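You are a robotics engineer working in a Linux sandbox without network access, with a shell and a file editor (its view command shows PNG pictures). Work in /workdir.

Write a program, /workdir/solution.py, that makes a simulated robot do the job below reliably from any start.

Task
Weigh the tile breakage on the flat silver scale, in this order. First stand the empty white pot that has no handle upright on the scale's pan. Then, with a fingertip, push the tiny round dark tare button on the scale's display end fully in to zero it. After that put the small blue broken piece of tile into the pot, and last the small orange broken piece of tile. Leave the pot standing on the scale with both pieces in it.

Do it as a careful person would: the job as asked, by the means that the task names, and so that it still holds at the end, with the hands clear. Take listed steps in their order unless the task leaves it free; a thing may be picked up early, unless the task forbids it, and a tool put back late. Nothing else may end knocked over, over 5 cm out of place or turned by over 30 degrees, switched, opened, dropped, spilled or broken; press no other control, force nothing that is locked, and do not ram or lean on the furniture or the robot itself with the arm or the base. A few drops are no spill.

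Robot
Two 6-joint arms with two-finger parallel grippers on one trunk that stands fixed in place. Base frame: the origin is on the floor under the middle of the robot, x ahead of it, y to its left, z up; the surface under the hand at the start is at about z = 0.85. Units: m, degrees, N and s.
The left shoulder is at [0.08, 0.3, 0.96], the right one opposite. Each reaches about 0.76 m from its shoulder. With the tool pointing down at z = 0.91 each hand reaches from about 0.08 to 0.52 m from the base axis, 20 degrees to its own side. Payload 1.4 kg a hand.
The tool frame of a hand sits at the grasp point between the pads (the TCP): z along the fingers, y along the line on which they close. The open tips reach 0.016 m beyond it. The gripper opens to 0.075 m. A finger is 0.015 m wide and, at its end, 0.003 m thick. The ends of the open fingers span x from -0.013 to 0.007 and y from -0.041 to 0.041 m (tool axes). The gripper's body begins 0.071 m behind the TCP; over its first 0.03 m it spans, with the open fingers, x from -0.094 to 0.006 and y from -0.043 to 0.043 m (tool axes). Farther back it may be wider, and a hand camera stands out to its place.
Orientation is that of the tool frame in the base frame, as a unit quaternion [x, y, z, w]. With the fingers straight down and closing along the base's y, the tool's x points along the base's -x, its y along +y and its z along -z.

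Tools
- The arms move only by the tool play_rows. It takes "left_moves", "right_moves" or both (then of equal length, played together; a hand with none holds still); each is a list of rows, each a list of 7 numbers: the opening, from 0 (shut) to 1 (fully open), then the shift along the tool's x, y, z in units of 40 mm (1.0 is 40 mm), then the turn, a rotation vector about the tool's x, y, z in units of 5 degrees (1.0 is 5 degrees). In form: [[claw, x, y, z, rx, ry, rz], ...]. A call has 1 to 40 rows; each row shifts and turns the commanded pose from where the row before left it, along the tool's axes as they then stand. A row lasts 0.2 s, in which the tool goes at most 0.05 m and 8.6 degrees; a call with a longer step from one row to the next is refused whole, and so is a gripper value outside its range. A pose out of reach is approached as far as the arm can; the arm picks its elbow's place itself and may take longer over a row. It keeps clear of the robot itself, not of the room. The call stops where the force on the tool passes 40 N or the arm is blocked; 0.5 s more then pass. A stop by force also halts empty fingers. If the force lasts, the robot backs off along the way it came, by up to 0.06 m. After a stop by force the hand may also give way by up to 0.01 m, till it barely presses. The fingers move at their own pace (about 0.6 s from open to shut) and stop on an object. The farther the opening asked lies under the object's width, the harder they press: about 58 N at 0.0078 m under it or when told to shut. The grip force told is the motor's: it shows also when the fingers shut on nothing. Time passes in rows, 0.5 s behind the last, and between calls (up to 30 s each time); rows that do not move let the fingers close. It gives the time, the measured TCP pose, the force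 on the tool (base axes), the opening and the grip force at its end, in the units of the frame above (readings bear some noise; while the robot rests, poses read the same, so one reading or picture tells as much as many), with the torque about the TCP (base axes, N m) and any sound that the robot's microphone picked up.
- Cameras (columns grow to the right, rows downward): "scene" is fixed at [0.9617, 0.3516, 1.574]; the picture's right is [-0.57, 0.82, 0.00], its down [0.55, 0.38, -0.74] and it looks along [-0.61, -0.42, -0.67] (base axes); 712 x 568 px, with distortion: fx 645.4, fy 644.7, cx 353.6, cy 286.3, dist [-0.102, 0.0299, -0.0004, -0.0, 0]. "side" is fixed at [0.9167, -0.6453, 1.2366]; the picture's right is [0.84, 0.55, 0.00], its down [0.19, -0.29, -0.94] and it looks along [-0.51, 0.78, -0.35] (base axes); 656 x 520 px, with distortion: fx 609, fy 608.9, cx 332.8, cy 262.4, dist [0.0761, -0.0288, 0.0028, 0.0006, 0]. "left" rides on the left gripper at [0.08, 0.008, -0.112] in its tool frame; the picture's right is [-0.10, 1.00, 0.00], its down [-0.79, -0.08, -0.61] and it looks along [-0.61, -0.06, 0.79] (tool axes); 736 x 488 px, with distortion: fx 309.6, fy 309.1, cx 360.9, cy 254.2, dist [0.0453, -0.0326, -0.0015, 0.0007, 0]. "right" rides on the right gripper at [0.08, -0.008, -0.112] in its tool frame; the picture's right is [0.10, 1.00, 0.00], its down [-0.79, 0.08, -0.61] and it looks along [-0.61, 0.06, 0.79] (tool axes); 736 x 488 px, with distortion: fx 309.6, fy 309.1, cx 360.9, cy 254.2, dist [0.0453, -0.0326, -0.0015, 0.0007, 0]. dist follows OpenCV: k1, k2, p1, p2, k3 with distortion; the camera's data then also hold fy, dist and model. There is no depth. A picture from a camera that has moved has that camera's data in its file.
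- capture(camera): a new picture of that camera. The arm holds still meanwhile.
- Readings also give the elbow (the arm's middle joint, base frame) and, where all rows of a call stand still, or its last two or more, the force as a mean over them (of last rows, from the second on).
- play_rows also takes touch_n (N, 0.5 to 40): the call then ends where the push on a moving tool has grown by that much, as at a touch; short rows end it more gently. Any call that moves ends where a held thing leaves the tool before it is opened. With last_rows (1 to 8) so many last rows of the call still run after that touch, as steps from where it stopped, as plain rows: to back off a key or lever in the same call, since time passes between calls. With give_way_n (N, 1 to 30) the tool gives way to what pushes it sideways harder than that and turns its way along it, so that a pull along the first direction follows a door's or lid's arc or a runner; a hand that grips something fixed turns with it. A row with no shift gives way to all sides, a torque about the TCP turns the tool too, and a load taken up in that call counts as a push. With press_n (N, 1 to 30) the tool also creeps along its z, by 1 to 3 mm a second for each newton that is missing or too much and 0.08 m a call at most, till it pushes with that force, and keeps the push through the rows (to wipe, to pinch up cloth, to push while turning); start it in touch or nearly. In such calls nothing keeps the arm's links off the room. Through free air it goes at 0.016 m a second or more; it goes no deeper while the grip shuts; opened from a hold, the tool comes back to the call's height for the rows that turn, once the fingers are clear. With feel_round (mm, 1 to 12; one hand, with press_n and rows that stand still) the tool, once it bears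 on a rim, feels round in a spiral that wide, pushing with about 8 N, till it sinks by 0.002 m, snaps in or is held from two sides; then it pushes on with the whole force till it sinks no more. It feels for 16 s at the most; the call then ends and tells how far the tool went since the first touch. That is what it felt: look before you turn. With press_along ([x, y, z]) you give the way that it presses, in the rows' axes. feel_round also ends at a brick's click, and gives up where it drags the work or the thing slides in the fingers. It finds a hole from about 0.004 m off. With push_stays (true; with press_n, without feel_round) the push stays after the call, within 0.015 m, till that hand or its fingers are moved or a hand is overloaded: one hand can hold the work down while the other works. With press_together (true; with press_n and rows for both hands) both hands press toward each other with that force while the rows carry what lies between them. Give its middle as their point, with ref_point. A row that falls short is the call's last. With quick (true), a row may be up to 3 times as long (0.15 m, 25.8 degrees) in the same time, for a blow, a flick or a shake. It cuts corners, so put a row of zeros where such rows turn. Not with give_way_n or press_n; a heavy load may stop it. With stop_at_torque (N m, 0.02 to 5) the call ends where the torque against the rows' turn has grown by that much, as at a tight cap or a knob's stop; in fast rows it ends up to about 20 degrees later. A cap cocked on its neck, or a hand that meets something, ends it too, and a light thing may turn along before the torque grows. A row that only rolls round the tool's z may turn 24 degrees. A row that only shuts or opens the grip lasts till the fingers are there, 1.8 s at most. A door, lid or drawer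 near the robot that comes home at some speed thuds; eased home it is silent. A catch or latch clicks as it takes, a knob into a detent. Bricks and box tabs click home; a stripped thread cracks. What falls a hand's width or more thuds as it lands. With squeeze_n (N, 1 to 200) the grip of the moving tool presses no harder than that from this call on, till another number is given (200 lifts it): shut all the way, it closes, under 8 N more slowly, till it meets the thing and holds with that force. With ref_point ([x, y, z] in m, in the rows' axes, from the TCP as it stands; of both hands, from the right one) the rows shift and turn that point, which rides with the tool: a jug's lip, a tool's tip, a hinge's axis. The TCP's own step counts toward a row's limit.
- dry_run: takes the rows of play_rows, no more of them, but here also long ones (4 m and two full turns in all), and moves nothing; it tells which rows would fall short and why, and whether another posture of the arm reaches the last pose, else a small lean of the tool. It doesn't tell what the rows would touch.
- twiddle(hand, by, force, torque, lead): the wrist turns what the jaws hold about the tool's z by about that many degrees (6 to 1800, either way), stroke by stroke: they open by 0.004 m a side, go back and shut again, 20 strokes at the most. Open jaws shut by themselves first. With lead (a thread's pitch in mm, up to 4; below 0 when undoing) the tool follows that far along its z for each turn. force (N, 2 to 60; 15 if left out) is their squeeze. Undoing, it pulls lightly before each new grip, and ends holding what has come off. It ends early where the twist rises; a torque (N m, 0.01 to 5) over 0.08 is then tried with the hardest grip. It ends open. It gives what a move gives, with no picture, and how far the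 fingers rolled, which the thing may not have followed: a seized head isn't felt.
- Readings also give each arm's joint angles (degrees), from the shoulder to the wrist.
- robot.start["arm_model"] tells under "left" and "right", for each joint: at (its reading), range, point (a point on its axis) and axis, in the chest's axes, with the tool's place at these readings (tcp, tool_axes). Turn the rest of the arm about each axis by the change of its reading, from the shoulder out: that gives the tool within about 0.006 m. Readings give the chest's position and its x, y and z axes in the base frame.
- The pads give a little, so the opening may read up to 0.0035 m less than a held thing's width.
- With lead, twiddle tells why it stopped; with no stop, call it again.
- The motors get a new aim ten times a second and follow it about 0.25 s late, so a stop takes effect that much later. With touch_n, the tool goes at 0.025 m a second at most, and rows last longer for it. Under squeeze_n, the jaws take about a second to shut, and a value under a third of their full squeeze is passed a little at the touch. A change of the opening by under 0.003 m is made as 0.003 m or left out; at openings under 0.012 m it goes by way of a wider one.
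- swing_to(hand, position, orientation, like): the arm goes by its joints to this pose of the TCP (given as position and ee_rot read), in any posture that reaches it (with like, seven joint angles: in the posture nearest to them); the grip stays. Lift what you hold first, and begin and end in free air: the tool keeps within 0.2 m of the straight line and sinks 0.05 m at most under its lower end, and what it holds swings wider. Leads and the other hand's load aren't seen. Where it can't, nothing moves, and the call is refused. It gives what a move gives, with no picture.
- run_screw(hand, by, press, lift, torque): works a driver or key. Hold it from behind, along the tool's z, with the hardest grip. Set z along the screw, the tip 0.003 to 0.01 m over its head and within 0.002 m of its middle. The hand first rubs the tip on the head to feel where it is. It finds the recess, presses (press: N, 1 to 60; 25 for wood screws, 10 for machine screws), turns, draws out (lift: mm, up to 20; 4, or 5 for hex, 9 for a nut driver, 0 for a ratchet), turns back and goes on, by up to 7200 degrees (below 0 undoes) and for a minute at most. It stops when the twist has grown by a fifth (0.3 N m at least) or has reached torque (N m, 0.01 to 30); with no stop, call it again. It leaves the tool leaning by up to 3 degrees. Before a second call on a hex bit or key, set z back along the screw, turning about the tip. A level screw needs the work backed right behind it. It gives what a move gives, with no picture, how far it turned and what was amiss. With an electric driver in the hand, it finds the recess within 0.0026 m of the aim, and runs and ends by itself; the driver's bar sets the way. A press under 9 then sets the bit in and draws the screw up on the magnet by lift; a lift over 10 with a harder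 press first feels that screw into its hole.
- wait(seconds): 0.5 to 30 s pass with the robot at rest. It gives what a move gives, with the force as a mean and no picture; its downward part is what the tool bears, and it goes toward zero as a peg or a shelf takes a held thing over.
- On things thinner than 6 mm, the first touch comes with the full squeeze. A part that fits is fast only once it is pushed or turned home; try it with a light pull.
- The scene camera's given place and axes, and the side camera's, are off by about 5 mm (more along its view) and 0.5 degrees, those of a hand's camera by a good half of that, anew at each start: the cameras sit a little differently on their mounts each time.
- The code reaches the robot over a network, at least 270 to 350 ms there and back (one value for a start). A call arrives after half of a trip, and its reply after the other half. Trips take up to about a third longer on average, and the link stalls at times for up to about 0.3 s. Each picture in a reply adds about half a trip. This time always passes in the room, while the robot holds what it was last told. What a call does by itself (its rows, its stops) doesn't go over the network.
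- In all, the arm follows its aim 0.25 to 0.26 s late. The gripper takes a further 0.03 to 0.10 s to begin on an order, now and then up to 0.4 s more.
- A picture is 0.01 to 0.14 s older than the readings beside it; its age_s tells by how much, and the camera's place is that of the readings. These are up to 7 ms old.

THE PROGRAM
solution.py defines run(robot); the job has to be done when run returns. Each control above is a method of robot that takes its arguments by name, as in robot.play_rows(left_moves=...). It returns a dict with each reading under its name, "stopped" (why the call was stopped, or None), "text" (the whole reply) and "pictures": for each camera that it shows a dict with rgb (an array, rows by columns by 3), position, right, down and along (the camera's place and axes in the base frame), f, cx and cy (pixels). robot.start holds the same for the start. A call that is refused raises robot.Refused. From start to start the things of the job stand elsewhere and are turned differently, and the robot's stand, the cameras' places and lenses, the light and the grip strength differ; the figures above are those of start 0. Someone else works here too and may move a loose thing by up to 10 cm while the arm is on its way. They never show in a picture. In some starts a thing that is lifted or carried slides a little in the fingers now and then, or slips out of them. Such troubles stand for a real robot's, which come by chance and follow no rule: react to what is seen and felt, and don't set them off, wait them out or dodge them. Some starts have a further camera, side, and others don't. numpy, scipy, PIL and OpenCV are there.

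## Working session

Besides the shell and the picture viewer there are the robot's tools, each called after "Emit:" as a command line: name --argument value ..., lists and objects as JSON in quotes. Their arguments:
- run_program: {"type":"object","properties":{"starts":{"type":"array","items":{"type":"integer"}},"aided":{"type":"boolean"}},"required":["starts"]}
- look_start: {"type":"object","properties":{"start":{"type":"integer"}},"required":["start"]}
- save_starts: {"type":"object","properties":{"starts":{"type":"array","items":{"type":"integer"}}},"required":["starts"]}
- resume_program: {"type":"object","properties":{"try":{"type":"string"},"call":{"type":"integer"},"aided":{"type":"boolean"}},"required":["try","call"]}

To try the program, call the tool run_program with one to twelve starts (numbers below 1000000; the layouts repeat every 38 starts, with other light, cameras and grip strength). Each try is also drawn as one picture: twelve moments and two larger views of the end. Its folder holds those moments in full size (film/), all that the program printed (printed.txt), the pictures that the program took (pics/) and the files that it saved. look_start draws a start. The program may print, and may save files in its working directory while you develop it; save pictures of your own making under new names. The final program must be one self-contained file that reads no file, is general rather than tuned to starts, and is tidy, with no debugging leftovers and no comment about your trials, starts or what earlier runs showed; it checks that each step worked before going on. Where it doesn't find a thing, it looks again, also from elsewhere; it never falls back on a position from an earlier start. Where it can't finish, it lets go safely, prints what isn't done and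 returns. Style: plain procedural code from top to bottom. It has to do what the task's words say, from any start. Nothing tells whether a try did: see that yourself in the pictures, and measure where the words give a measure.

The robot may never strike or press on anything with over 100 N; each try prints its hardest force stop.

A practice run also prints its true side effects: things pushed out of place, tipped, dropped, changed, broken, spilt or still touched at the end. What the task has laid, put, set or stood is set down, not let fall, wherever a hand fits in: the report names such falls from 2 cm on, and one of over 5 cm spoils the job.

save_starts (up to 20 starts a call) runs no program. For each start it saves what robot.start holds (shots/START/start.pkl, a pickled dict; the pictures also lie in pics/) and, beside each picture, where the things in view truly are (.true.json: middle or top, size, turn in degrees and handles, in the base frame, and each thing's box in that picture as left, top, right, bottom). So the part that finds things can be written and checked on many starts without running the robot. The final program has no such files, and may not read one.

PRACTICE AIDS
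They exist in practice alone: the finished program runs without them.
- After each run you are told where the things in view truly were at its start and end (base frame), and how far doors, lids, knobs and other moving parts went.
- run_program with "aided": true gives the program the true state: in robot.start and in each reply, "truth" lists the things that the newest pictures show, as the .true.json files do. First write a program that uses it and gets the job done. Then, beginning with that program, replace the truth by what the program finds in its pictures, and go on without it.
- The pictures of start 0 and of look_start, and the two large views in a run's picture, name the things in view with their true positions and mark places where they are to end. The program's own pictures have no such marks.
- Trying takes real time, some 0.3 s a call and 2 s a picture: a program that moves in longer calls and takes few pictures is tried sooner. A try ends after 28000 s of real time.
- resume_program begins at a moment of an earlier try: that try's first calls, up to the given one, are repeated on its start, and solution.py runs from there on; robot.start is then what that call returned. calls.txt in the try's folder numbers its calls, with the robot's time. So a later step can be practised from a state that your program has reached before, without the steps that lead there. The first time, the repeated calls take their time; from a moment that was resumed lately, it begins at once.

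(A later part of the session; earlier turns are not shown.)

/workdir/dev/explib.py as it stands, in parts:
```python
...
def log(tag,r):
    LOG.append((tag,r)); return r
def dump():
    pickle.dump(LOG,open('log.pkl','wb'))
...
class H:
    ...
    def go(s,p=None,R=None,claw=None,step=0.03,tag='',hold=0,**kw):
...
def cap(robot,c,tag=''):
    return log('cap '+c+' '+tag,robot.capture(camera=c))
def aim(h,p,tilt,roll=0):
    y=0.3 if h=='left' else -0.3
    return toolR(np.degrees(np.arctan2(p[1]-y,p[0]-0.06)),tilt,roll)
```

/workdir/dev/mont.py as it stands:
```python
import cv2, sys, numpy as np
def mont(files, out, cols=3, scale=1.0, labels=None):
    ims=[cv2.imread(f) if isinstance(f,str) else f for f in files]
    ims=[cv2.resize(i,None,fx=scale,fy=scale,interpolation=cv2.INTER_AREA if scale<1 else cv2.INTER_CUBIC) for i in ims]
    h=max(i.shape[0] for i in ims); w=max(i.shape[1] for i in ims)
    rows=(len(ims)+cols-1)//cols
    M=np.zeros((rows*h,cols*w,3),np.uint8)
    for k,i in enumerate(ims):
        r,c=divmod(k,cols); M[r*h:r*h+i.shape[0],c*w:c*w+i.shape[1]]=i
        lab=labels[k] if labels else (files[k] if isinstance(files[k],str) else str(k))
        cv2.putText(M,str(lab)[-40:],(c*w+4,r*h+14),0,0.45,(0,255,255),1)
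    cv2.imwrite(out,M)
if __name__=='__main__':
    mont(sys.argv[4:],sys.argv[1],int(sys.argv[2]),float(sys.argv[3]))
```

View /workdir/dev/m1.png

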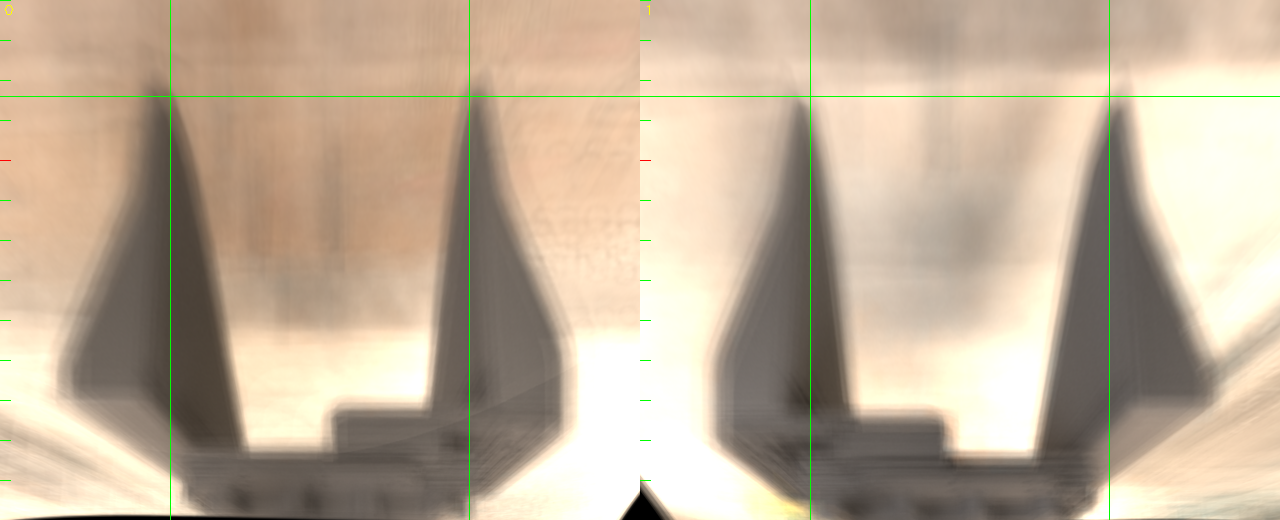

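```bash
cd /workdir; cat > dev/e2.py <<'E'
def get(tr,n): return [t for t in tr if t['name']==n]
def tilt_for(h,p):
    y=0.3 if h=='left' else -0.3
    r=np.hypot(p[0]-0.06,p[1]-y)
    for t in range(0,70,2):
        a=np.radians(t)
        if np.hypot(r-0.02-0.24*np.sin(a)+0.043*np.cos(a),p[2]-0.96+0.24*np.cos(a)+0.043*np.sin(a))<0.50: return t
    return 70
def run(robot):
    log('start',robot.start); tr=robot.start['truth']
    L=H(robot,'left');R=H(robot,'right')
    R.go(R.p+[0,0,0.11],tag='up'); L.go(L.p+[0,0,0.11],tag='up')
    pl=np.array([0.28,0.45,1.03]);pr=pl*[1,-1,1]
    R.go(pr,aim('right',pr,15),tag='park');L.go(pl,aim('left',pl,15),tag='park')
    cap(robot,'scene','park'); cap(robot,'side','park')
    pot=np.array(get(tr,'mixing pot')[0]['centre']);pan=np.array(get(tr,'kitchen scale pan')[0]['top']);but=np.array(get(tr,'kitchen scale tare button')[0]['centre'])
    def look(A,tgt,back,up,tmin,tag,roll=0,side=0):
        y=0.3 if A.h=='left' else -0.3
        d=np.array([tgt[0]-0.06,tgt[1]-y,0]);d/=np.linalg.norm(d)
        p=tgt-d*back+[0,0,up]+side*np.array([-d[1],d[0],0])
        A.go(p,aim(A.h,p,max(tmin,tilt_for(A.h,p)),roll),tag=tag); cap(robot,A.h,tag)
    rim=pot+[0,0,0.057]
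    look(L,rim,0.08,0.10,20,'pot'); look(L,rim,0.03,0.06,40,'pot',side=0.05);look(L,rim,0.05,0.05,50,'pot',side=-0.05)
    look(L,pan,0.12,0.17,20,'scale');look(L,pan,0.15,0.17,45,'scale')
    L.go(pl,aim('left',pl,15),tag='park')
    look(R,but,0.0,0.14,10,'scale');look(R,but,0.02,0.08,10,'scale');look(R,but,0.03,0.10,30,'scale');look(R,but,0.0,0.05,20,'scale')
    look(R,but,0.0,0.08,10,'scale',roll=50);look(R,but,0.0,0.08,10,'scale',roll=-50)
    for t in get(tr,'broken tile piece'):
        c=np.array(t['centre'])
        look(R,c,0.02,0.10,10,'piece');look(R,c,0.01,0.06,10,'piece')
    dump()
E
cat dev/explib.py dev/e2.py > solution.py
```

```text
(no output)
```

Emit:
run_program --starts '[1,6,12,15,20,31]' --aided true

```text
start 1: the program ran to its end; ended at 53 s after 37 calls; force stops 0; side effects: none; picture: runs/004_start1/film.png
truly, at the start (base frame, m): mixing pot middle [0.436, 0.169, 0.908], turned 175.0 degrees; kitchen scale pan top [0.508, 0.0, 0.868], turned -90.0 degrees; kitchen scale tare button middle [0.404, -0.055, 0.869], slid to -0.0 (shut 0.0, open 0.002); broken tile piece middle [0.457, -0.193, 0.859], turned 25.0 degrees; broken tile piece middle [0.558, -0.257, 0.859], turned 27.0 degrees; sanding block middle [0.7, -0.32, 0.865], turned -5.0 degrees; kitchen scale middle [0.49, 0.0, 0.859], turned -90.0 degrees; sample drawer middle [0.588, -0.49, 0.698], slid to 0.0 (shut 0.0, open 0.36); sponge middle [0.69, -0.45, 0.866]; tool drawer middle [0.588, 0.525, 0.698], slid to 0.0 (shut 0.0, open 0.36); hand mould middle [0.74, 0.37, 0.867], turned -90.0 degrees; ring stencil middle [0.73, 0.15, 0.883], turned -86.0 degrees; paint brush middle [0.52, -0.65, 0.858], turned -85.0 degrees; flower tile middle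 [0.72, -0.1, 0.859], turned -92.0 degrees; cloth drawer middle [0.588, -0.02, 0.698], slid to 0.0 (shut 0.0, open 0.36); unpressed blue-faced cake middle [0.72, 0.6, 0.863], turned -87.0 degrees
truly, at the end (base frame, m): mixing pot middle [0.436, 0.169, 0.908], turned 175.0 degrees; kitchen scale pan top [0.508, 0.0, 0.868], turned -90.0 degrees; kitchen scale tare button middle [0.404, -0.055, 0.869], slid to -0.0 (shut 0.0, open 0.002); broken tile piece middle [0.457, -0.193, 0.859], turned 25.0 degrees; broken tile piece middle [0.558, -0.257, 0.859], turned 27.0 degrees; sanding block middle [0.7, -0.32, 0.865], turned -5.0 degrees; flower tile middle [0.72, -0.1, 0.859], turned -92.0 degrees; sponge middle [0.69, -0.45, 0.866]; kitchen scale middle [0.49, 0.0, 0.859], turned -90.0 degrees; cloth drawer middle [0.588, -0.02, 0.698], slid to 0.0 (shut 0.0, open 0.36); sample drawer middle [0.588, -0.49, 0.698], slid to 0.0 (shut 0.0, open 0.36); felt polishing block middle [0.87, -0.43, 0.869], turned -20.0 degrees; paint brush middle [0.52, -0.65, 0.858], turned -85.0 degrees; cement scoop middle [0.95, -0.1, 0.871], turned 0.0 degrees; ring stencil middle [0.73, 0.15, 0.883], turned -86.0 degrees
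truly, parts that move: kitchen scale tare button slides from 0 (shut) to 2 (open) mm: -0 at the start, -0 to -0 on the way, -0 at the end; sample drawer slides from 0 (shut) to 360 (open) mm: 0 at the start, 0 to 0 on the way, 0 at the end; tool drawer slides from 0 (shut) to 360 (open) mm: 0 at the start, 0 to 0 on the way, 0 at the end; cloth drawer slides from 0 (shut) to 360 (open) mm: 0 at the start, 0 to 0 on the way, 0 at the end
 None []
up left t 3.2 cmd [0.396  0.3013 0.9945] err mm [-0.5  0.8 -3.8] rot [0.12 0.46 0.  ] F [-2.1, -0.2, -3.5] gap 0.0749 None []
park right t 5.6 cmd [ 0.28 -0.45  1.03] err mm [ 1.4 -0.4 -0.3] rot [-0.03  0.46 -0.1 ] F [5.0, -1.2, 4.5] gap 0.0749 None []
park left t 7.9 cmd [0.28 0.45 1.03] err mm [ 0.4  0.8 -0.7] rot [ 0.06  0.47 -0.12] F [3.9, 3.2, 3.9] gap 0.0749 None []
pot left t 11.6 cmd [0.3605 0.1953 1.065 ] err mm [-1.8  0.6 -0.5] rot [-0.28 -0.16  0.11] F [-5.3, 2.9, -6.1] gap 0.0749 None []
pot left t 13.7 cmd [0.4241 0.2261 1.025 ] err mm [-0.3 -1.5 -1.2] rot [-0.01  0.4  -0.15] F [5.2, -1.8, 3.0] gap 0.0749 None []
pot left t 15.9 cmd [0.3723 0.1382 1.015 ] err mm [-1.4  0.6 -0.8] rot [-0.16  0.34 -0.31] F [1.8, -0.9, 0.7] gap 0.0749 None []
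scale left t 18.5 cmd [0.4083 0.0668 1.038 ] err mm [-1.   3.2  1.8] rot [ 0.04 -0.35  0.18] F [-7.1, 5.0, -5.3] gap 0.0749 None []
scale left t 20.9 cmd [0.3834 0.0835 1.038 ] err mm [ 0.6 -0.4 -1.1] rot [-0.06  0.3   0.14] F [5.9, -2.6, 4.1] gap 0.0749 None []
park left t 24.8 cmd [0.28 0.45 1.03] err mm [ 1. -2.  0.] rot [-0.27 -0.34 -0.32] F [-4.5, -4.1, -5.7] gap 0.0749 None []
scale right t 28.4 cmd [ 0.404 -0.055  1.009] err mm [-0.8 -2.1  2.8] rot [ 0.01 -0.46 -0.54] F [-7.1, -6.3, -4.0] gap 0.0749 None []
scale right t 30.4 cmd [ 0.3877 -0.0666  0.949 ] err mm [ 0.4 -0.8 -2.5] rot [-0.46  0.23 -0.43] F [1.4, 1.3, -1.0] gap 0.0749 None []
scale right t 32.5 cmd [ 0.3796 -0.0724  0.969 ] err mm [ 1.  -0.2 -1.7] rot [-0.09  0.56 -0.25] F [3.6, 2.0, 1.0] gap 0.0749 None []
scale right t 34.5 cmd [ 0.404 -0.055  0.919] err mm [-2.1 -1.5  0.3] rot [ 0.09 -0.16 -0.1 ] F [-6.6, -6.3, -1.6] gap 0.0749 None []
scale right t 37.6 cmd [ 0.404 -0.055  0.949] err mm [-1.1  0.5  1.3] rot [ 0.1  -0.51  0.69] F [-4.5, -1.8, -1.0] gap 0.0749 None []
scale right t 42.3 cmd [ 0.404 -0.055  0.949] err mm [ 0.4 -1.  -4.1] rot [-0.06  0.64 -0.47] F [8.0, 6.3, 2.4] gap 0.0749 None []
piece right t 46.3 cmd [ 0.4377 -0.1982  0.959 ] err mm [-0.3  0.5 -4.1] rot [-0.3   0.58  0.6 ] F [8.5, 2.0, 1.4] gap 0.0749 None []
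piece right t 48.0 cmd [ 0.4473 -0.1956  0.919 ] err mm [1.3 0.6 7. ] rot [ 0.12 -0.76  0.5 ] F [-0.7, 0.5, 2.2] gap 0.0749 None []
piece right t 50.2 cmd [ 0.5381 -0.2587  0.959 ] err mm [-2.  -0.2  2.1] rot [-0.13 -0.12  0.14] F [-12.6, -1.0, -5.3] gap 0.0749 None []
piece right t 51.9 cmd [ 0.548  -0.2579  0.919 ] err mm [-0.3  0.6  5.1] rot [-0.03 -0.61  0.25] F [-0.8, -0.3, 1.6] gap 0.0749 None []

start 6: the program ran to its end; ended at 51 s after 37 calls; force stops 0; side effects: none; picture: runs/004_start6/film.png
truly, at the start (base frame, m): mixing pot middle [0.505, 0.212, 0.908], turned 117.0 degrees; kitchen scale pan top [0.558, -0.05, 0.868], turned -90.0 degrees; kitchen scale tare button middle [0.454, -0.105, 0.869], slid to -0.0 (shut 0.0, open 0.002); broken tile piece middle [0.456, -0.21, 0.859], turned 144.0 degrees; broken tile piece middle [0.587, -0.287, 0.859], turned -74.0 degrees; kitchen scale middle [0.54, -0.05, 0.859], turned -90.0 degrees; sanding block middle [0.75, -0.37, 0.865], turned -5.0 degrees; cloth drawer middle [0.638, -0.07, 0.698], slid to 0.0 (shut 0.0, open 0.36); sample drawer middle [0.638, -0.54, 0.698], slid to 0.0 (shut 0.0, open 0.36); sponge middle [0.74, -0.5, 0.866]; flower tile middle [0.77, -0.15, 0.859], turned -92.0 degrees; tool drawer middle [0.638, 0.475, 0.698], slid to 0.0 (shut 0.0, open 0.36); paint brush middle [0.57, -0.7, 0.858], turned -85.0 degrees
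truly, at the end (base frame, m): mixing pot middle [0.505, 0.212, 0.908], turned 117.0 degrees; kitchen scale pan top [0.558, -0.05, 0.868], turned -90.0 degrees; kitchen scale tare button middle [0.454, -0.105, 0.869], slid to -0.0 (shut 0.0, open 0.002); broken tile piece middle [0.456, -0.21, 0.859], turned 144.0 degrees; broken tile piece middle [0.587, -0.287, 0.859], turned -74.0 degrees; sanding block middle [0.75, -0.37, 0.865], turned -5.0 degrees; kitchen scale middle [0.54, -0.05, 0.859], turned -90.0 degrees; flower tile middle [0.77, -0.15, 0.859], turned -92.0 degrees; sponge middle [0.74, -0.5, 0.866]; cloth drawer middle [0.638, -0.07, 0.698], slid to 0.0 (shut 0.0, open 0.36); sample drawer middle [0.638, -0.54, 0.698], slid to 0.0 (shut 0.0, open 0.36); felt polishing block middle [0.92, -0.48, 0.869], turned -20.0 degrees; paint brush middle [0.57, -0.7, 0.858], turned -85.0 degrees; ring stencil middle [0.78, 0.1, 0.883], turned -86.0 degrees; cement scoop middle [1.0, -0.15, 0.871], turned 0.0 degrees
truly, parts that move: kitchen scale tare button slides from 0 (shut) to 2 (open) mm: -0 at the start, -0 to -0 on the way, -0 at the end; cloth drawer slides from 0 (shut) to 360 (open) mm: 0 at the start, 0 to 0 on the way, 0 at the end; sample drawer slides from 0 (shut) to 360 (open) mm: 0 at the start, 0 to 0 on the way, 0 at the end; tool drawer slides from 0 (shut) to 360 (open) mm: 0 at the start, 0 to 0 on the way, 0 at the end
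0749 None []
up left t 3.2 cmd [0.3064 0.3024 0.9951] err mm [-0.9 -0.1 -3.6] rot [-0.   0.8  0. ] F [-0.8, 1.9, -3.0] gap 0.0749 None []
park right t 5.4 cmd [ 0.28 -0.45  1.03] err mm [-1.3 -0.5 -1.5] rot [-0.1   0.23 -0.12] F [3.0, -1.1, 1.2] gap 0.0749 None []
park left t 7.6 cmd [0.28 0.45 1.03] err mm [-3.5 -1.3 -5.7] rot [-0.59  1.36 -0.05] F [-2.0, -2.8, -3.5] gap 0.0749 None []
pot left t 11.2 cmd [0.4265 0.2275 1.065 ] err mm [-1.8  2.5  0.4] rot [ 0.08 -0.37  0.6 ] F [-6.6, 0.7, -5.7] gap 0.0749 None []
pot left t 13.3 cmd [0.4853 0.2669 1.025 ] err mm [ 0.1  0.8 -4.4] rot [0.29 0.69 0.04] F [5.9, -1.9, 3.5] gap 0.0749 None []
pot left t 15.5 cmd [0.4463 0.1726 1.015 ] err mm [ 0.7  1.4 -2.6] rot [ 0.02  0.66 -0.08] F [4.2, -1.6, 2.6] gap 0.0749 None []
scale left t 18.0 cmd [0.4598 0.019  1.038 ] err mm [-0.3  2.7  3.7] rot [-0.05 -0.59  0.45] F [-8.9, 7.1, -6.2] gap 0.0749 None []
scale left t 19.9 cmd [0.4353 0.0363 1.038 ] err mm [ 1.4  0.8 -1.6] rot [0.13 0.64 0.31] F [4.5, -2.6, 2.9] gap 0.0749 None []
park left t 24.2 cmd [0.28 0.45 1.03] err mm [-0.4 -1.6 -0.6] rot [-0.04 -0.19  0.33] F [-0.6, -1.5, -0.6] gap 0.0749 None []
scale right t 27.7 cmd [ 0.454 -0.105  1.009] err mm [-1.1 -1.2  2.4] rot [-0.04 -0.39 -0.61] F [-9.7, -5.3, -5.4] gap 0.0749 None []
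scale right t 29.6 cmd [ 0.4361 -0.1139  0.949 ] err mm [-0.7  0.4 -4.8] rot [-0.26  0.28 -0.25] F [6.8, 2.6, 2.3] gap 0.0749 None []
scale right t 31.8 cmd [ 0.4271 -0.1183  0.969 ] err mm [ 1.2  1.  -2.4] rot [-0.08  0.26 -0.38] F [5.3, 2.6, 2.3] gap 0.0749 None []
scale right t 33.5 cmd [ 0.454 -0.105  0.919] err mm [-3.1 -1.1  0. ] rot [ 0.17 -0.3  -0.26] F [-7.0, -3.4, -2.6] gap 0.0749 None []
scale right t 36.6 cmd [ 0.454 -0.105  0.949] err mm [-1.2 -0.4  1.2] rot [-0.23 -0.4   0.7 ] F [-7.5, -2.8, -2.2] gap 0.0749 None []
scale right t 41.3 cmd [ 0.454 -0.105  0.949] err mm [ 0.1 -0.4 -4.5] rot [-0.1   0.54 -0.42] F [9.3, 4.8, 2.8] gap 0.0749 None []
piece right t 44.8 cmd [ 0.4365 -0.2144  0.959 ] err mm [ 0.8  0.3 -3.2] rot [-0.17  0.4   0.44] F [6.7, 2.7, 2.7] gap 0.0749 None []
piece right t 46.5 cmd [ 0.4462 -0.2122  0.919 ] err mm [1.  0.8 4.8] rot [ 0.09 -0.85  0.45] F [-4.5, -1.6, 0.5] gap 0.0749 None []
piece right t 48.9 cmd [ 0.567  -0.2875  0.959 ] err mm [-1.3  0.6  4. ] rot [-0.21 -0.73  0.3 ] F [8.1, 0.5, 2.7] gap 0.0749 None []
piece right t 50.6 cmd [ 0.577  -0.2872  0.919 ] err mm [-1.5  1.   3.9] rot [-0.15 -0.04  0.07] F [-11.3, 0.0, -2.9] gap 0.0749 None []

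start 12: the program ran to its end; ended at 55 s after 37 calls; force stops 0; side effects: none; picture: runs/004_start12/film.png
truly, at the start (base frame, m): mixing pot middle [0.465, 0.276, 0.908], turned 145.0 degrees; kitchen scale pan top [0.558, -0.05, 0.868], turned -90.0 degrees; kitchen scale tare button middle [0.454, -0.105, 0.869], slid to -0.0 (shut 0.0, open 0.002); broken tile piece middle [0.436, -0.236, 0.859], turned 21.0 degrees; broken tile piece middle [0.542, -0.298, 0.859], turned 68.0 degrees; kitchen scale middle [0.54, -0.05, 0.859], turned -90.0 degrees; sanding block middle [0.75, -0.37, 0.865], turned -5.0 degrees; cloth drawer middle [0.638, -0.07, 0.698], slid to 0.0 (shut 0.0, open 0.36); sample drawer middle [0.638, -0.54, 0.698], slid to 0.0 (shut 0.0, open 0.36); sponge middle [0.74, -0.5, 0.866]; flower tile middle [0.77, -0.15, 0.859], turned -92.0 degrees; tool drawer middle [0.638, 0.475, 0.698], slid to 0.0 (shut 0.0, open 0.36); paint brush middle [0.57, -0.7, 0.858], turned -85.0 degrees
truly, at the end (base frame, m): mixing pot middle [0.465, 0.276, 0.908], turned 145.0 degrees; kitchen scale pan top [0.558, -0.05, 0.868], turned -90.0 degrees; kitchen scale tare button middle [0.454, -0.105, 0.869], slid to -0.0 (shut 0.0, open 0.002); broken tile piece middle [0.436, -0.236, 0.859], turned 21.0 degrees; broken tile piece middle [0.542, -0.298, 0.859], turned 68.0 degrees; sanding block middle [0.75, -0.37, 0.865], turned -5.0 degrees; kitchen scale middle [0.54, -0.05, 0.859], turned -90.0 degrees; flower tile middle [0.77, -0.15, 0.859], turned -92.0 degrees; sponge middle [0.74, -0.5, 0.866]; cloth drawer middle [0.638, -0.07, 0.698], slid to 0.0 (shut 0.0, open 0.36); sample drawer middle [0.638, -0.54,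 0.698], slid to 0.0 (shut 0.0, open 0.36); paint brush middle [0.57, -0.7, 0.858], turned -85.0 degrees; felt polishing block middle [0.92, -0.48, 0.869], turned -20.0 degrees
truly, parts that move: kitchen scale tare button slides from 0 (shut) to 2 (open) mm: -0 at the start, -0 to -0 on the way, -0 at the end; cloth drawer slides from 0 (shut) to 360 (open) mm: 0 at the start, 0 to 0 on the way, 0 at the end; sample drawer slides from 0 (shut) to 360 (open) mm: 0 at the start, 0 to 0 on the way, 0 at the end; tool drawer slides from 0 (shut) to 360 (open) mm: 0 at the start, 0 to 0 on the way, 0 at the end
9] gap 0.0749 None []
up left t 3.3 cmd [0.3037 0.3024 1.0003] err mm [-1.5  0.  -3.6] rot [0.  0.8 0. ] F [-1.2, -0.2, -3.2] gap 0.0749 None []
park right t 5.6 cmd [ 0.28 -0.45  1.03] err mm [ 1.1 -1.3 -1.4] rot [-0.08  0.36  0.01] F [5.4, -2.4, 4.7] gap 0.0749 None []
park left t 7.9 cmd [0.28 0.45 1.03] err mm [-1.9 -1.1 -4.2] rot [-0.17  1.11  0.13] F [-1.0, -3.0, -5.7] gap 0.0749 None []
pot left t 11.3 cmd [0.3851 0.2807 1.065 ] err mm [-1.3 -0.3 -1.3] rot [-0.16 -0.16  0.34] F [0.4, 0.7, 0.5] gap 0.0749 None []
pot left t 13.7 cmd [0.438  0.3277 1.025 ] err mm [ 0.7 -1.8 -1.5] rot [-0.12  0.23 -0.2 ] F [6.3, -1.5, 3.6] gap 0.0749 None []
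pot left t 15.9 cmd [0.4121 0.229  1.015 ] err mm [ 0.7  0.4 -0.7] rot [-0.06  0.07 -0.41] F [2.7, 0.5, 2.9] gap 0.0749 None []
scale left t 19.1 cmd [0.4598 0.019  1.038 ] err mm [-0.8  3.6  2.2] rot [-0.18 -0.17  0.51] F [-8.0, 6.3, -5.4] gap 0.0749 None []
scale left t 21.1 cmd [0.4353 0.0363 1.038 ] err mm [ 3.  -0.1 -0.5] rot [-0.25  0.34  0.06] F [5.8, -4.2, 3.0] gap 0.0749 None []
park left t 25.6 cmd [0.28 0.45 1.03] err mm [ 0.2 -1.1 -1.1] rot [-0.26 -0.24  0.27] F [0.7, 0.0, 0.0] gap 0.0749 None []
scale right t 29.2 cmd [ 0.454 -0.105  1.009] err mm [ 1.6 -0.6  2.8] rot [ 0.12 -0.59 -0.6 ] F [-10.1, -5.8, -5.4] gap 0.0749 None []
scale right t 31.3 cmd [ 0.4361 -0.1139  0.949 ] err mm [ 1.6  0.8 -3.5] rot [-0.33  0.62 -0.35] F [9.5, 4.4, 2.6] gap 0.0749 None []
scale right t 33.6 cmd [ 0.4271 -0.1183  0.969 ] err mm [ 1.   0.5 -2.4] rot [-0.43  0.4  -0.1 ] F [4.3, 1.6, 0.7] gap 0.0749 None []
scale right t 35.6 cmd [ 0.454 -0.105  0.919] err mm [ 0.3 -1.4  1.1] rot [ 0.23 -0.65 -0.14] F [-9.4, -3.0, -2.8] gap 0.0749 None []
scale right t 38.9 cmd [ 0.454 -0.105  0.949] err mm [-0.5  0.2  1.3] rot [-0.11 -0.41  0.48] F [-7.3, -2.0, -4.2] gap 0.0749 None []
scale right t 43.7 cmd [ 0.454 -0.105  0.949] err mm [ 1.  -1.3 -4.7] rot [-0.24  0.72 -0.51] F [10.1, 6.2, 2.8] gap 0.0749 None []
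piece right t 47.5 cmd [ 0.4163 -0.2394  0.959 ] err mm [ 1.2  0.7 -3.6] rot [-0.45  0.52  0.21] F [-0.3, 0.4, -0.2] gap 0.0749 None []
piece right t 49.4 cmd [ 0.4261 -0.2377  0.919 ] err mm [1.7 0.7 4.9] rot [-0.23 -0.73  0.22] F [0.3, 0.7, 3.2] gap 0.0749 None []
piece right t 52.0 cmd [ 0.522  -0.2981  0.959 ] err mm [0.8 1.5 2.5] rot [-0.07 -0.52  0.45] F [2.2, -0.6, 1.5] gap 0.0749 None []
piece right t 54.0 cmd [ 0.532 -0.298  0.919] err mm [0.7 0.5 5.2] rot [-0.03 -0.55  0.1 ] F [-7.3, 0.7, -1.3] gap 0.0749 None []

start 15: the program ran to its end; ended at 52 s after 37 calls; force stops 0; side effects: none; picture: runs/004_start15/film.png
truly, at the start (base frame, m): mixing pot middle [0.534, 0.271, 0.908], turned -140.0 degrees; kitchen scale pan top [0.608, 0.0, 0.868], turned -90.0 degrees; kitchen scale tare button middle [0.504, -0.055, 0.869], slid to -0.0 (shut 0.0, open 0.002); broken tile piece middle [0.541, -0.135, 0.859], turned -170.0 degrees; broken tile piece middle [0.584, -0.307, 0.859], turned -165.0 degrees; kitchen scale middle [0.59, 0.0, 0.859], turned -90.0 degrees; sample drawer middle [0.688, -0.49, 0.698], slid to 0.0 (shut 0.0, open 0.36); sanding block middle [0.8, -0.32, 0.865], turned -5.0 degrees; sponge middle [0.79, -0.45, 0.866]; paint brush middle [0.62, -0.65, 0.858], turned -85.0 degrees; cloth drawer middle [0.688, -0.02, 0.698], slid to 0.0 (shut 0.0, open 0.36)
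truly, at the end (base frame, m): mixing pot middle [0.534, 0.271, 0.908], turned -140.0 degrees; kitchen scale pan top [0.608, 0.0, 0.868], turned -90.0 degrees; kitchen scale tare button middle [0.504, -0.055, 0.869], slid to -0.0 (shut 0.0, open 0.002); broken tile piece middle [0.541, -0.135, 0.859], turned -170.0 degrees; broken tile piece middle [0.584, -0.307, 0.859], turned -165.0 degrees; sanding block middle [0.8, -0.32, 0.865], turned -5.0 degrees; sponge middle [0.79, -0.45, 0.866]; kitchen scale middle [0.59, 0.0, 0.859], turned -90.0 degrees; sample drawer middle [0.688, -0.49, 0.698], slid to 0.0 (shut 0.0, open 0.36); flower tile middle [0.82, -0.1, 0.859], turned -92.0 degrees; paint brush middle [0.62, -0.65, 0.858], turned -85.0 degrees; cloth drawer middle [0.688, -0.02, 0.698], slid to 0.0 (shut 0.0, open 0.36); felt polishing block middle [0.97, -0.43, 0.869], turned -20.0 degrees
truly, parts that move: kitchen scale tare button slides from 0 (shut) to 2 (open) mm: -0 at the start, -0 to -0 on the way, -0 at the end; sample drawer slides from 0 (shut) to 360 (open) mm: 0 at the start, 0 to 0 on the way, 0 at the end; cloth drawer slides from 0 (shut) to 360 (open) mm: 0 at the start, 0 to 0 on the way, 0 at the end; tool drawer slides from 0 (shut) to 360 (open) mm: 0 at the start, 0 to 0 on the way, 0 at the end
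 0.075 None []
up left t 3.1 cmd [0.3083 0.3024 0.9943] err mm [-1.6 -0.5 -4. ] rot [-0.12  0.92  0.  ] F [-0.8, -0.2, -1.5] gap 0.075 None []
park right t 5.4 cmd [ 0.28 -0.45  1.03] err mm [ 0.5 -1.8 -0.8] rot [-0.01  0.31 -0.6 ] F [3.0, 0.3, 0.7] gap 0.075 None []
park left t 7.6 cmd [0.28 0.45 1.03] err mm [-2.7 -1.8 -4.5] rot [-0.72  1.21 -0.55] F [1.4, -0.3, -0.6] gap 0.075 None []
pot left t 11.3 cmd [0.4541 0.2759 1.065 ] err mm [-0.5  2.3  3.2] rot [-0.11 -0.75  0.69] F [-8.0, 0.8, -6.2] gap 0.075 None []
pot left t 13.4 cmd [0.5071 0.3227 1.025 ] err mm [-0.2 -0.4 -1.9] rot [ 0.03  0.48 -0.34] F [7.9, -0.3, 3.0] gap 0.075 None []
pot left t 15.5 cmd [0.481  0.2241 1.015 ] err mm [ 1.3  1.2 -2.5] rot [0.   0.78 0.31] F [0.3, -0.3, 0.0] gap 0.075 None []
scale left t 18.1 cmd [0.5027 0.0576 1.038 ] err mm [ 1.   2.4 -1.3] rot [ 0.04 -0.21  0.66] F [-11.0, 6.1, -7.5] gap 0.075 None []
scale left t 20.0 cmd [0.4764 0.072  1.038 ] err mm [ 1.9  1.3 -0.5] rot [0.25 0.48 0.56] F [4.8, -1.6, 1.8] gap 0.075 None []
park left t 24.4 cmd [0.28 0.45 1.03] err mm [ 1.4 -2.2 -1.2] rot [-0.14 -0.44 -0.17] F [-5.4, -0.4, -5.0] gap 0.075 None []
scale right t 28.4 cmd [ 0.504 -0.055  1.009] err mm [-0.7 -3.6  2.7] rot [ 0.03 -0.38 -0.88] F [-10.0, -5.6, -6.1] gap 0.075 None []
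scale right t 30.4 cmd [ 0.4865 -0.0647  0.949 ] err mm [ 1.2 -1.5  4.5] rot [ 0.27 -0.66 -0.46] F [-5.6, -2.2, -1.6] gap 0.075 None []
scale right t 32.4 cmd [ 0.4777 -0.0695  0.969 ] err mm [ 2.2 -0.4 -1.8] rot [-0.03  0.23 -0.36] F [1.4, -0.5, -0.2] gap 0.075 None []
scale right t 34.1 cmd [ 0.504 -0.055  0.919] err mm [ 1.5 -0.4  3.1] rot [ 0.29 -0.62 -0.29] F [0.2, -0.8, 0.9] gap 0.075 None []
scale right t 37.2 cmd [ 0.504 -0.055  0.949] err mm [ 0.1  0.7 -6.3] rot [-0.54  0.3   0.64] F [6.3, 3.5, 1.9] gap 0.075 None []
scale right t 42.0 cmd [ 0.504 -0.055  0.949] err mm [ 0.9 -1.5 -6.1] rot [-0.07  0.77 -0.47] F [0.3, -0.9, -0.9] gap 0.075 None []
piece right t 45.4 cmd [ 0.5221 -0.1415  0.959 ] err mm [ 0.5 -0.5  3.1] rot [-0.15 -0.7   0.37] F [-13.0, -4.4, -4.5] gap 0.075 None []
piece right t 47.1 cmd [ 0.5315 -0.1382  0.919 ] err mm [ 0.3 -0.7  6.8] rot [ 0.02 -0.91  0.24] F [-13.2, -4.8, -5.3] gap 0.075 None []
piece right t 49.7 cmd [ 0.564  -0.3067  0.959 ] err mm [-1.8 -0.2 -5. ] rot [-0.27  0.57 -0.22] F [1.8, 0.7, -0.1] gap 0.075 None []
piece right t 51.4 cmd [ 0.574  -0.3069  0.919 ] err mm [-2.2  0.9  7.2] rot [-0.22 -0.73  0.03] F [-14.2, -0.6, -3.5] gap 0.075 None []

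start 20: the program ran to its end; ended at 51 s after 37 calls; force stops 0; side effects: mix pot tipped; mix pot on the floor; picture: runs/004_start20/film.png
truly, at the start (base frame, m): mixing pot middle [0.429, 0.293, 0.908], turned 4.0 degrees; kitchen scale pan top [0.508, 0.0, 0.868], turned -90.0 degrees; kitchen scale tare button middle [0.404, -0.055, 0.869], slid to -0.0 (shut 0.0, open 0.002); broken tile piece middle [0.395, -0.174, 0.859], turned -107.0 degrees; broken tile piece middle [0.54, -0.219, 0.859], turned -145.0 degrees; hand mould middle [0.74, 0.37, 0.867], turned -90.0 degrees; ring stencil middle [0.73, 0.15, 0.883], turned -86.0 degrees; kitchen scale middle [0.49, 0.0, 0.859], turned -90.0 degrees; sanding block middle [0.7, -0.32, 0.865], turned -5.0 degrees; sample drawer middle [0.588, -0.49, 0.698], slid to 0.0 (shut 0.0, open 0.36); sponge middle [0.69, -0.45, 0.866]; unpressed blue-faced cake middle [0.72, 0.6, 0.863], turned -87.0 degrees; paint brush middle [0.52, -0.65, 0.858], turned -85.0 degrees; flower tile middle [0.72, -0.1, 0.859], turned -92.0 degrees; cloth drawer middle [0.588, -0.02, 0.698], slid to 0.0 (shut 0.0, open 0.36)
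truly, at the end (base frame, m): kitchen scale pan top [0.508, 0.0, 0.868], turned -90.0 degrees; kitchen scale tare button middle [0.404, -0.055, 0.869], slid to -0.0 (shut 0.0, open 0.002); broken tile piece middle [0.395, -0.174, 0.859], turned -107.0 degrees; broken tile piece middle [0.54, -0.219, 0.859], turned -145.0 degrees; sanding block middle [0.7, -0.32, 0.865], turned -5.0 degrees; kitchen scale middle [0.49, 0.0, 0.859], turned -90.0 degrees; flower tile middle [0.72, -0.1, 0.859], turned -92.0 degrees; sponge middle [0.69, -0.45, 0.866]; cloth drawer middle [0.588, -0.02, 0.698], slid to 0.0 (shut 0.0, open 0.36); sample drawer middle [0.588, -0.49, 0.698], slid to 0.0 (shut 0.0, open 0.36); felt polishing block middle [0.87, -0.43, 0.869], turned -20.0 degrees; ring stencil middle [0.73, 0.15, 0.883], turned -86.0 degrees; cement scoop middle [0.95, -0.1, 0.871], turned 0.0 degrees; paint brush middle [0.52, -0.65, 0.858], turned -85.0 degrees
truly, parts that move: kitchen scale tare button slides from 0 (shut) to 2 (open) mm: -0 at the start, -0 to -0 on the way, -0 at the end; sample drawer slides from 0 (shut) to 360 (open) mm: 0 at the start, 0 to 0 on the way, 0 at the end; cloth drawer slides from 0 (shut) to 360 (open) mm: 0 at the start, 0 to 0 on the way, 0 at the end; tool drawer slides from 0 (shut) to 360 (open) mm: 0 at the start, 0 to 0 on the way, 0 at the end
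5 None []
up left t 2.8 cmd [0.4973 0.3023 0.9973] err mm [  0.5   0.3 -61.8] rot [ 0.   -1.26  0.11] F [-1.7, 0.2, -1.4] gap 0.075 None []
park right t 5.0 cmd [ 0.28 -0.45  1.03] err mm [ 0.5 -1.8 -0.9] rot [ 0.11  0.4  -0.34] F [1.0, 0.6, -1.1] gap 0.075 None []
park left t 7.6 cmd [0.28 0.45 1.03] err mm [ -2.4  -0.9 -68.8] rot [0.04 0.33 0.35] F [5.0, 2.0, 2.6] gap 0.075 None []
pot left t 10.6 cmd [0.349  0.2945 1.065 ] err mm [ -1.4  -0.4 -64.2] rot [-0.22 -0.51  0.35] F [-3.8, 0.4, -2.6] gap 0.075 None []
pot left t 12.8 cmd [0.4    0.3436 1.025 ] err mm [  1.   -1.4 -63.8] rot [-0.05  0.04 -0.12] F [5.7, 0.5, 1.6] gap 0.075 None []
pot left t 14.9 cmd [0.3781 0.244  1.015 ] err mm [  1.7  -0.7 -66.2] rot [-0.15  0.17  0.3 ] F [4.2, 0.6, 1.6] gap 0.075 None []
scale left t 17.6 cmd [0.4083 0.0668 1.038 ] err mm [  1.    2.3 -62.1] rot [ 0.01 -0.56  0.68] F [-6.5, 5.1, -2.8] gap 0.075 None []
scale left t 19.9 cmd [0.3834 0.0835 1.038 ] err mm [  0.7  -1.2 -66.4] rot [0.08 0.2  0.37] F [4.2, -1.4, 1.6] gap 0.075 None []
park left t 23.8 cmd [0.28 0.45 1.03] err mm [ -2.6  -4.3 -66.5] rot [-0.09 -0.31  0.06] F [-3.3, -2.3, -2.2] gap 0.075 None []
scale right t 27.4 cmd [ 0.404 -0.055  1.009] err mm [-0.5 -2.7  4.3] rot [-0.04 -0.72 -0.45] F [-0.9, -1.2, -1.2] gap 0.075 None []
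scale right t 29.3 cmd [ 0.3877 -0.0666  0.949 ] err mm [ 3.  -0.1 -1.8] rot [-0.68  0.16 -0.45] F [8.8, 6.2, 2.3] gap 0.075 None []
scale right t 31.4 cmd [ 0.3796 -0.0724  0.969 ] err mm [ 0.9 -0.6 -1.9] rot [-0.43  0.45 -0.23] F [4.4, 2.8, 2.1] gap 0.075 None []
scale right t 33.1 cmd [ 0.404 -0.055  0.919] err mm [-0.5 -1.4  0.2] rot [ 0.23 -0.61 -0.09] F [-7.2, -4.8, -3.2] gap 0.075 None []
scale right t 36.1 cmd [ 0.404 -0.055  0.949] err mm [-1.3 -1.3  1.9] rot [-0.19 -0.34  0.32] F [-7.9, -5.7, -3.5] gap 0.075 None []
scale right t 40.9 cmd [ 0.404 -0.055  0.949] err mm [ 0.4 -1.7 -3.3] rot [-0.23  0.48 -0.49] F [6.0, 4.2, 1.6] gap 0.075 None []
piece right t 44.3 cmd [ 0.3763 -0.181   0.959 ] err mm [ 0.6  1.3 -3. ] rot [-0.37  0.25  0.29] F [2.0, 0.4, 0.0] gap 0.075 None []
piece right t 46.0 cmd [ 0.3856 -0.1775  0.919 ] err mm [2.5 0.5 3.1] rot [-0.04 -0.86  0.08] F [0.0, 0.9, 1.4] gap 0.075 None []
piece right t 48.4 cmd [ 0.5203 -0.2223  0.959 ] err mm [-0.8  2.5  5.4] rot [-0.11 -0.66  0.23] F [-11.6, -1.8, -4.7] gap 0.075 None []
piece right t 50.1 cmd [ 0.5301 -0.2207  0.919 ] err mm [-0.1  1.6  5.2] rot [-0.08 -0.33  0.21] F [-1.2, 0.9, 0.8] gap 0.075 None []

start 31: the program ran to its end; ended at 54 s after 37 calls; force stops 0; side effects: none; picture: runs/004_start31/film.png
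truly, at the start (base frame, m): mixing pot middle [0.59, 0.167, 0.908], turned -103.0 degrees; kitchen scale pan top [0.608, -0.1, 0.868], turned -90.0 degrees; kitchen scale tare button middle [0.504, -0.155, 0.869], slid to -0.0 (shut 0.0, open 0.002); broken tile piece middle [0.552, -0.265, 0.859], turned -151.0 degrees; broken tile piece middle [0.613, -0.372, 0.859], turned -76.0 degrees; kitchen scale middle [0.59, -0.1, 0.859], turned -90.0 degrees; tool drawer middle [0.688, 0.425, 0.698], slid to 0.0 (shut 0.0, open 0.36); cloth drawer middle [0.688, -0.12, 0.698], slid to 0.0 (shut 0.0, open 0.36); sanding block middle [0.8, -0.42, 0.865], turned -5.0 degrees; flower tile middle [0.82, -0.2, 0.859], turned -92.0 degrees; hand mould middle [0.84, 0.27, 0.867], turned -90.0 degrees
truly, at the end (base frame, m): mixing pot middle [0.59, 0.167, 0.908], turned -103.0 degrees; kitchen scale pan top [0.608, -0.1, 0.868], turned -90.0 degrees; kitchen scale tare button middle [0.504, -0.155, 0.869], slid to -0.0 (shut 0.0, open 0.002); broken tile piece middle [0.552, -0.265, 0.859], turned -151.0 degrees; broken tile piece middle [0.613, -0.372, 0.859], turned -76.0 degrees; sanding block middle [0.8, -0.42, 0.865], turned -5.0 degrees; sponge middle [0.79, -0.55, 0.866]; kitchen scale middle [0.59, -0.1, 0.859], turned -90.0 degrees; flower tile middle [0.82, -0.2, 0.859], turned -92.0 degrees; sample drawer middle [0.688, -0.59, 0.698], slid to 0.0 (shut 0.0, open 0.36); cloth drawer middle [0.688, -0.12, 0.698], slid to 0.0 (shut 0.0, open 0.36); paint brush middle [0.62, -0.75, 0.858], turned -85.0 degrees; felt polishing block middle [0.97, -0.53, 0.869], turned -20.0 degrees
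truly, parts that move: kitchen scale tare button slides from 0 (shut) to 2 (open) mm: -0 at the start, -0 to -0 on the way, -0 at the end; tool drawer slides from 0 (shut) to 360 (open) mm: 0 at the start, 0 to 0 on the way, 0 at the end; cloth drawer slides from 0 (shut) to 360 (open) mm: 0 at the start, 0 to 0 on the way, 0 at the end; sample drawer slides from 0 (shut) to 360 (open) mm: 0 at the start, 0 to 0 on the way, 0 at the end
up left t 3.2 cmd [0.3983 0.2991 0.9949] err mm [-0.1 -0.3 -1.6] rot [ 0.    0.57 -0.11] F [0.4, -0.2, -1.5] gap 0.0749 None []
park right t 5.5 cmd [ 0.28 -0.45  1.03] err mm [ 4.  -2.2  0.4] rot [ 0.01  0.57 -0.1 ] F [3.7, -0.4, 0.3] gap 0.0749 None []
park left t 7.7 cmd [0.28 0.45 1.03] err mm [ 2.8 -0.7 -0.7] rot [-0.3   0.36  0.06] F [3.8, 3.6, 4.5] gap 0.0749 None []
pot left t 12.0 cmd [0.5124 0.1865 1.065 ] err mm [1.2 0.3 1.3] rot [-0.29 -0.56  0.71] F [-11.6, 3.6, -7.7] gap 0.0749 None []
pot left t 14.0 cmd [0.5731 0.2228 1.025 ] err mm [-0.4 -3.  -6.3] rot [-0.05  0.48 -0.27] F [11.0, -2.7, 4.7] gap 0.0749 None []
pot left t 16.3 cmd [0.5293 0.1307 1.015 ] err mm [ 0.4  1.3 -4.3] rot [-0.07  0.94  0.16] F [7.9, -3.4, 2.9] gap 0.0749 None []
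scale left t 19.0 cmd [ 0.5111 -0.0293  1.038 ] err mm [1.2 1.  5.9] rot [-0.65 -0.41  0.39] F [-11.1, 7.8, -6.7] gap 0.0749 None []
scale left t 20.9 cmd [ 0.4868 -0.0116  1.038 ] err mm [ 1.  -0.3 -3.2] rot [0.17 0.49 0.21] F [6.4, -3.4, 3.6] gap 0.0749 None []
park left t 25.7 cmd [0.28 0.45 1.03] err mm [ 2.  -1.3 -2.4] rot [-0.16 -0.09  0.07] F [-1.3, -0.9, -1.6] gap 0.0749 None []
scale right t 29.2 cmd [ 0.504 -0.155  1.009] err mm [-1.5 -1.7  2. ] rot [-0.04 -0.65 -0.7 ] F [-3.5, -0.5, -2.1] gap 0.0749 None []
scale right t 31.2 cmd [ 0.485  -0.1612  0.949 ] err mm [1.7 0.3 4.4] rot [ 0.08 -0.79 -0.42] F [-4.8, -0.9, -1.4] gap 0.0749 None []
scale right t 33.4 cmd [ 0.4755 -0.1643  0.969 ] err mm [ 0.5  0.2 -3.5] rot [-0.09  0.42 -0.22] F [5.0, 1.4, 1.6] gap 0.0749 None []
scale right t 35.3 cmd [ 0.504 -0.155  0.919] err mm [-0.5  0.1  0.6] rot [-0.01 -0.19  0.02] F [-2.6, -1.8, -0.8] gap 0.0749 None []
scale right t 38.5 cmd [ 0.504 -0.155  0.949] err mm [-0.3  0.2  3.1] rot [-0.32 -0.71  0.57] F [1.3, -0.1, 1.1] gap 0.0749 None []
scale right t 43.5 cmd [ 0.504 -0.155  0.949] err mm [-1.1 -1.1 -6. ] rot [ 0.04  0.63 -0.68] F [-1.6, -0.2, -1.0] gap 0.0749 None []
piece right t 47.1 cmd [ 0.5321 -0.2664  0.959 ] err mm [-0.5  1.   2.2] rot [-0.05 -0.25  0.19] F [-13.1, -0.3, -4.7] gap 0.0749 None []
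piece right t 49.0 cmd [ 0.542  -0.2657  0.919 ] err mm [-0.7  1.7  2.4] rot [ 0.04 -0.06 -0.03] F [-4.4, 0.0, 0.2] gap 0.0749 None []
piece right t 51.5 cmd [ 0.5932 -0.3694  0.959 ] err mm [-4.2  0.9 -7.7] rot [-0.13  1.47 -0.2 ] F [-9.4, 1.5, -3.7] gap 0.0749 None []
piece right t 53.3 cmd [ 0.6031 -0.3707  0.919 ] err mm [-0.5 -0.1 11. ] rot [-0.29 -0.89 -0.2 ] F [0.9, -1.9, 3.4] gap 0.0749 None []
```

```bash
cd /workdir; cat > dev/fit0.py <<'E'
import numpy as np, cv2, pickle
from scipy.spatial.transform import Rotation as Rot
from scipy.ndimage import map_coordinates, gaussian_filter1d
def mkview(c,tcp=None):
    K=np.array([[c['f'],0,c['cx']],[0,c['fy'],c['cy']],[0,0,1]])
    rgb=cv2.undistort(c['rgb'],K,np.array(c['dist'],float))
    valid=cv2.undistort(np.full(rgb.shape[:2],255,np.uint8),K,np.array(c['dist'],float))>250
    R=Rot.from_matrix(np.array([c['right'],c['down'],c['along']]).T).as_matrix()
    lg=np.log(cv2.GaussianBlur(rgb.astype(np.float32),(0,0),0.7)+10)
    return dict(rgb=rgb,K=K,R=R,t=np.array(c['position']),pivot=np.array(c['position']) if tcp is None else np.array(tcp),valid=valid,
        lum=lg.mean(2),green=lg[...,1]-lg[...,0],warm=lg[...,0]-lg[...,2])
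def eye(v,th):
    W=Rot.from_rotvec(th[4:7]).as_matrix()
    return W@v['R'],v['pivot']+W@(v['t']-v['pivot'])
def place(th,P):
    c,s=np.cos(th[3]),np.sin(th[3])
    return P@np.array([[c,s,0],[-s,c,0],[0,0,1]])+th[:3]
def pj(v,th,P):
    R,t=eye(v,th); X=(place(th,P)-t)@R
    return (X@v['K'].T)[...,:2]/np.maximum(X[...,2:],1e-3)
def samp(im,uv):
    return cv2.remap(im,uv[...,0].astype(np.float32),uv[...,1].astype(np.float32),cv2.INTER_LINEAR,borderMode=cv2.BORDER_CONSTANT,borderValue=0)
def load(path):
    L=pickle.load(open(path,'rb')); out=[]; last=None
    for tag,r in L:
        if 'left_position' in r: last=r
        if tag.startswith('cap'):
            h=tag.split()[1]; c=r['pictures'][h]
            out.append(dict(tag=tag,h=h,c=c,rd=last,truth=L[0][1].get('truth')))
    return out
def drawpts(v,uv,col=(0,255,0),S=2,im=None):
    if im is None: im=cv2.resize(v['rgb'][...,::-1],None,fx=S,fy=S,interpolation=cv2.INTER_CUBIC)
    for u in uv:
        if np.all(np.abs(u)<5000): cv2.circle(im,(int(round(((u[0]+.5)*S-.5)*16)),int(round(((u[1]+.5)*S-.5)*16))),12,col,-1,cv2.LINE_AA,4)
    return im
E
cat > dev/t1.py <<'E'
import sys; sys.path.insert(0,'/workdir/dev')
from fit0 import *
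from mont import mont
import glob
ims=[]
for s in (1,6,12,15,20,31):
    D=load(f'runs/004_start{s}/log.pkl')
    ims.append(D[0]['c']['rgb'][...,::-1])
mont(ims,'dev/m1.png',3,0.7)
ims=[]
for s in (6,31):
    D=load(f'runs/004_start{s}/log.pkl')
    ims+= [D[i]['c']['rgb'][...,::-1] for i in (2,3,4,5,7,8,10,11)]
mont(ims,'dev/m2.png',4,0.55)
E
python3 dev/t1.py
```

```text
(no output)
```

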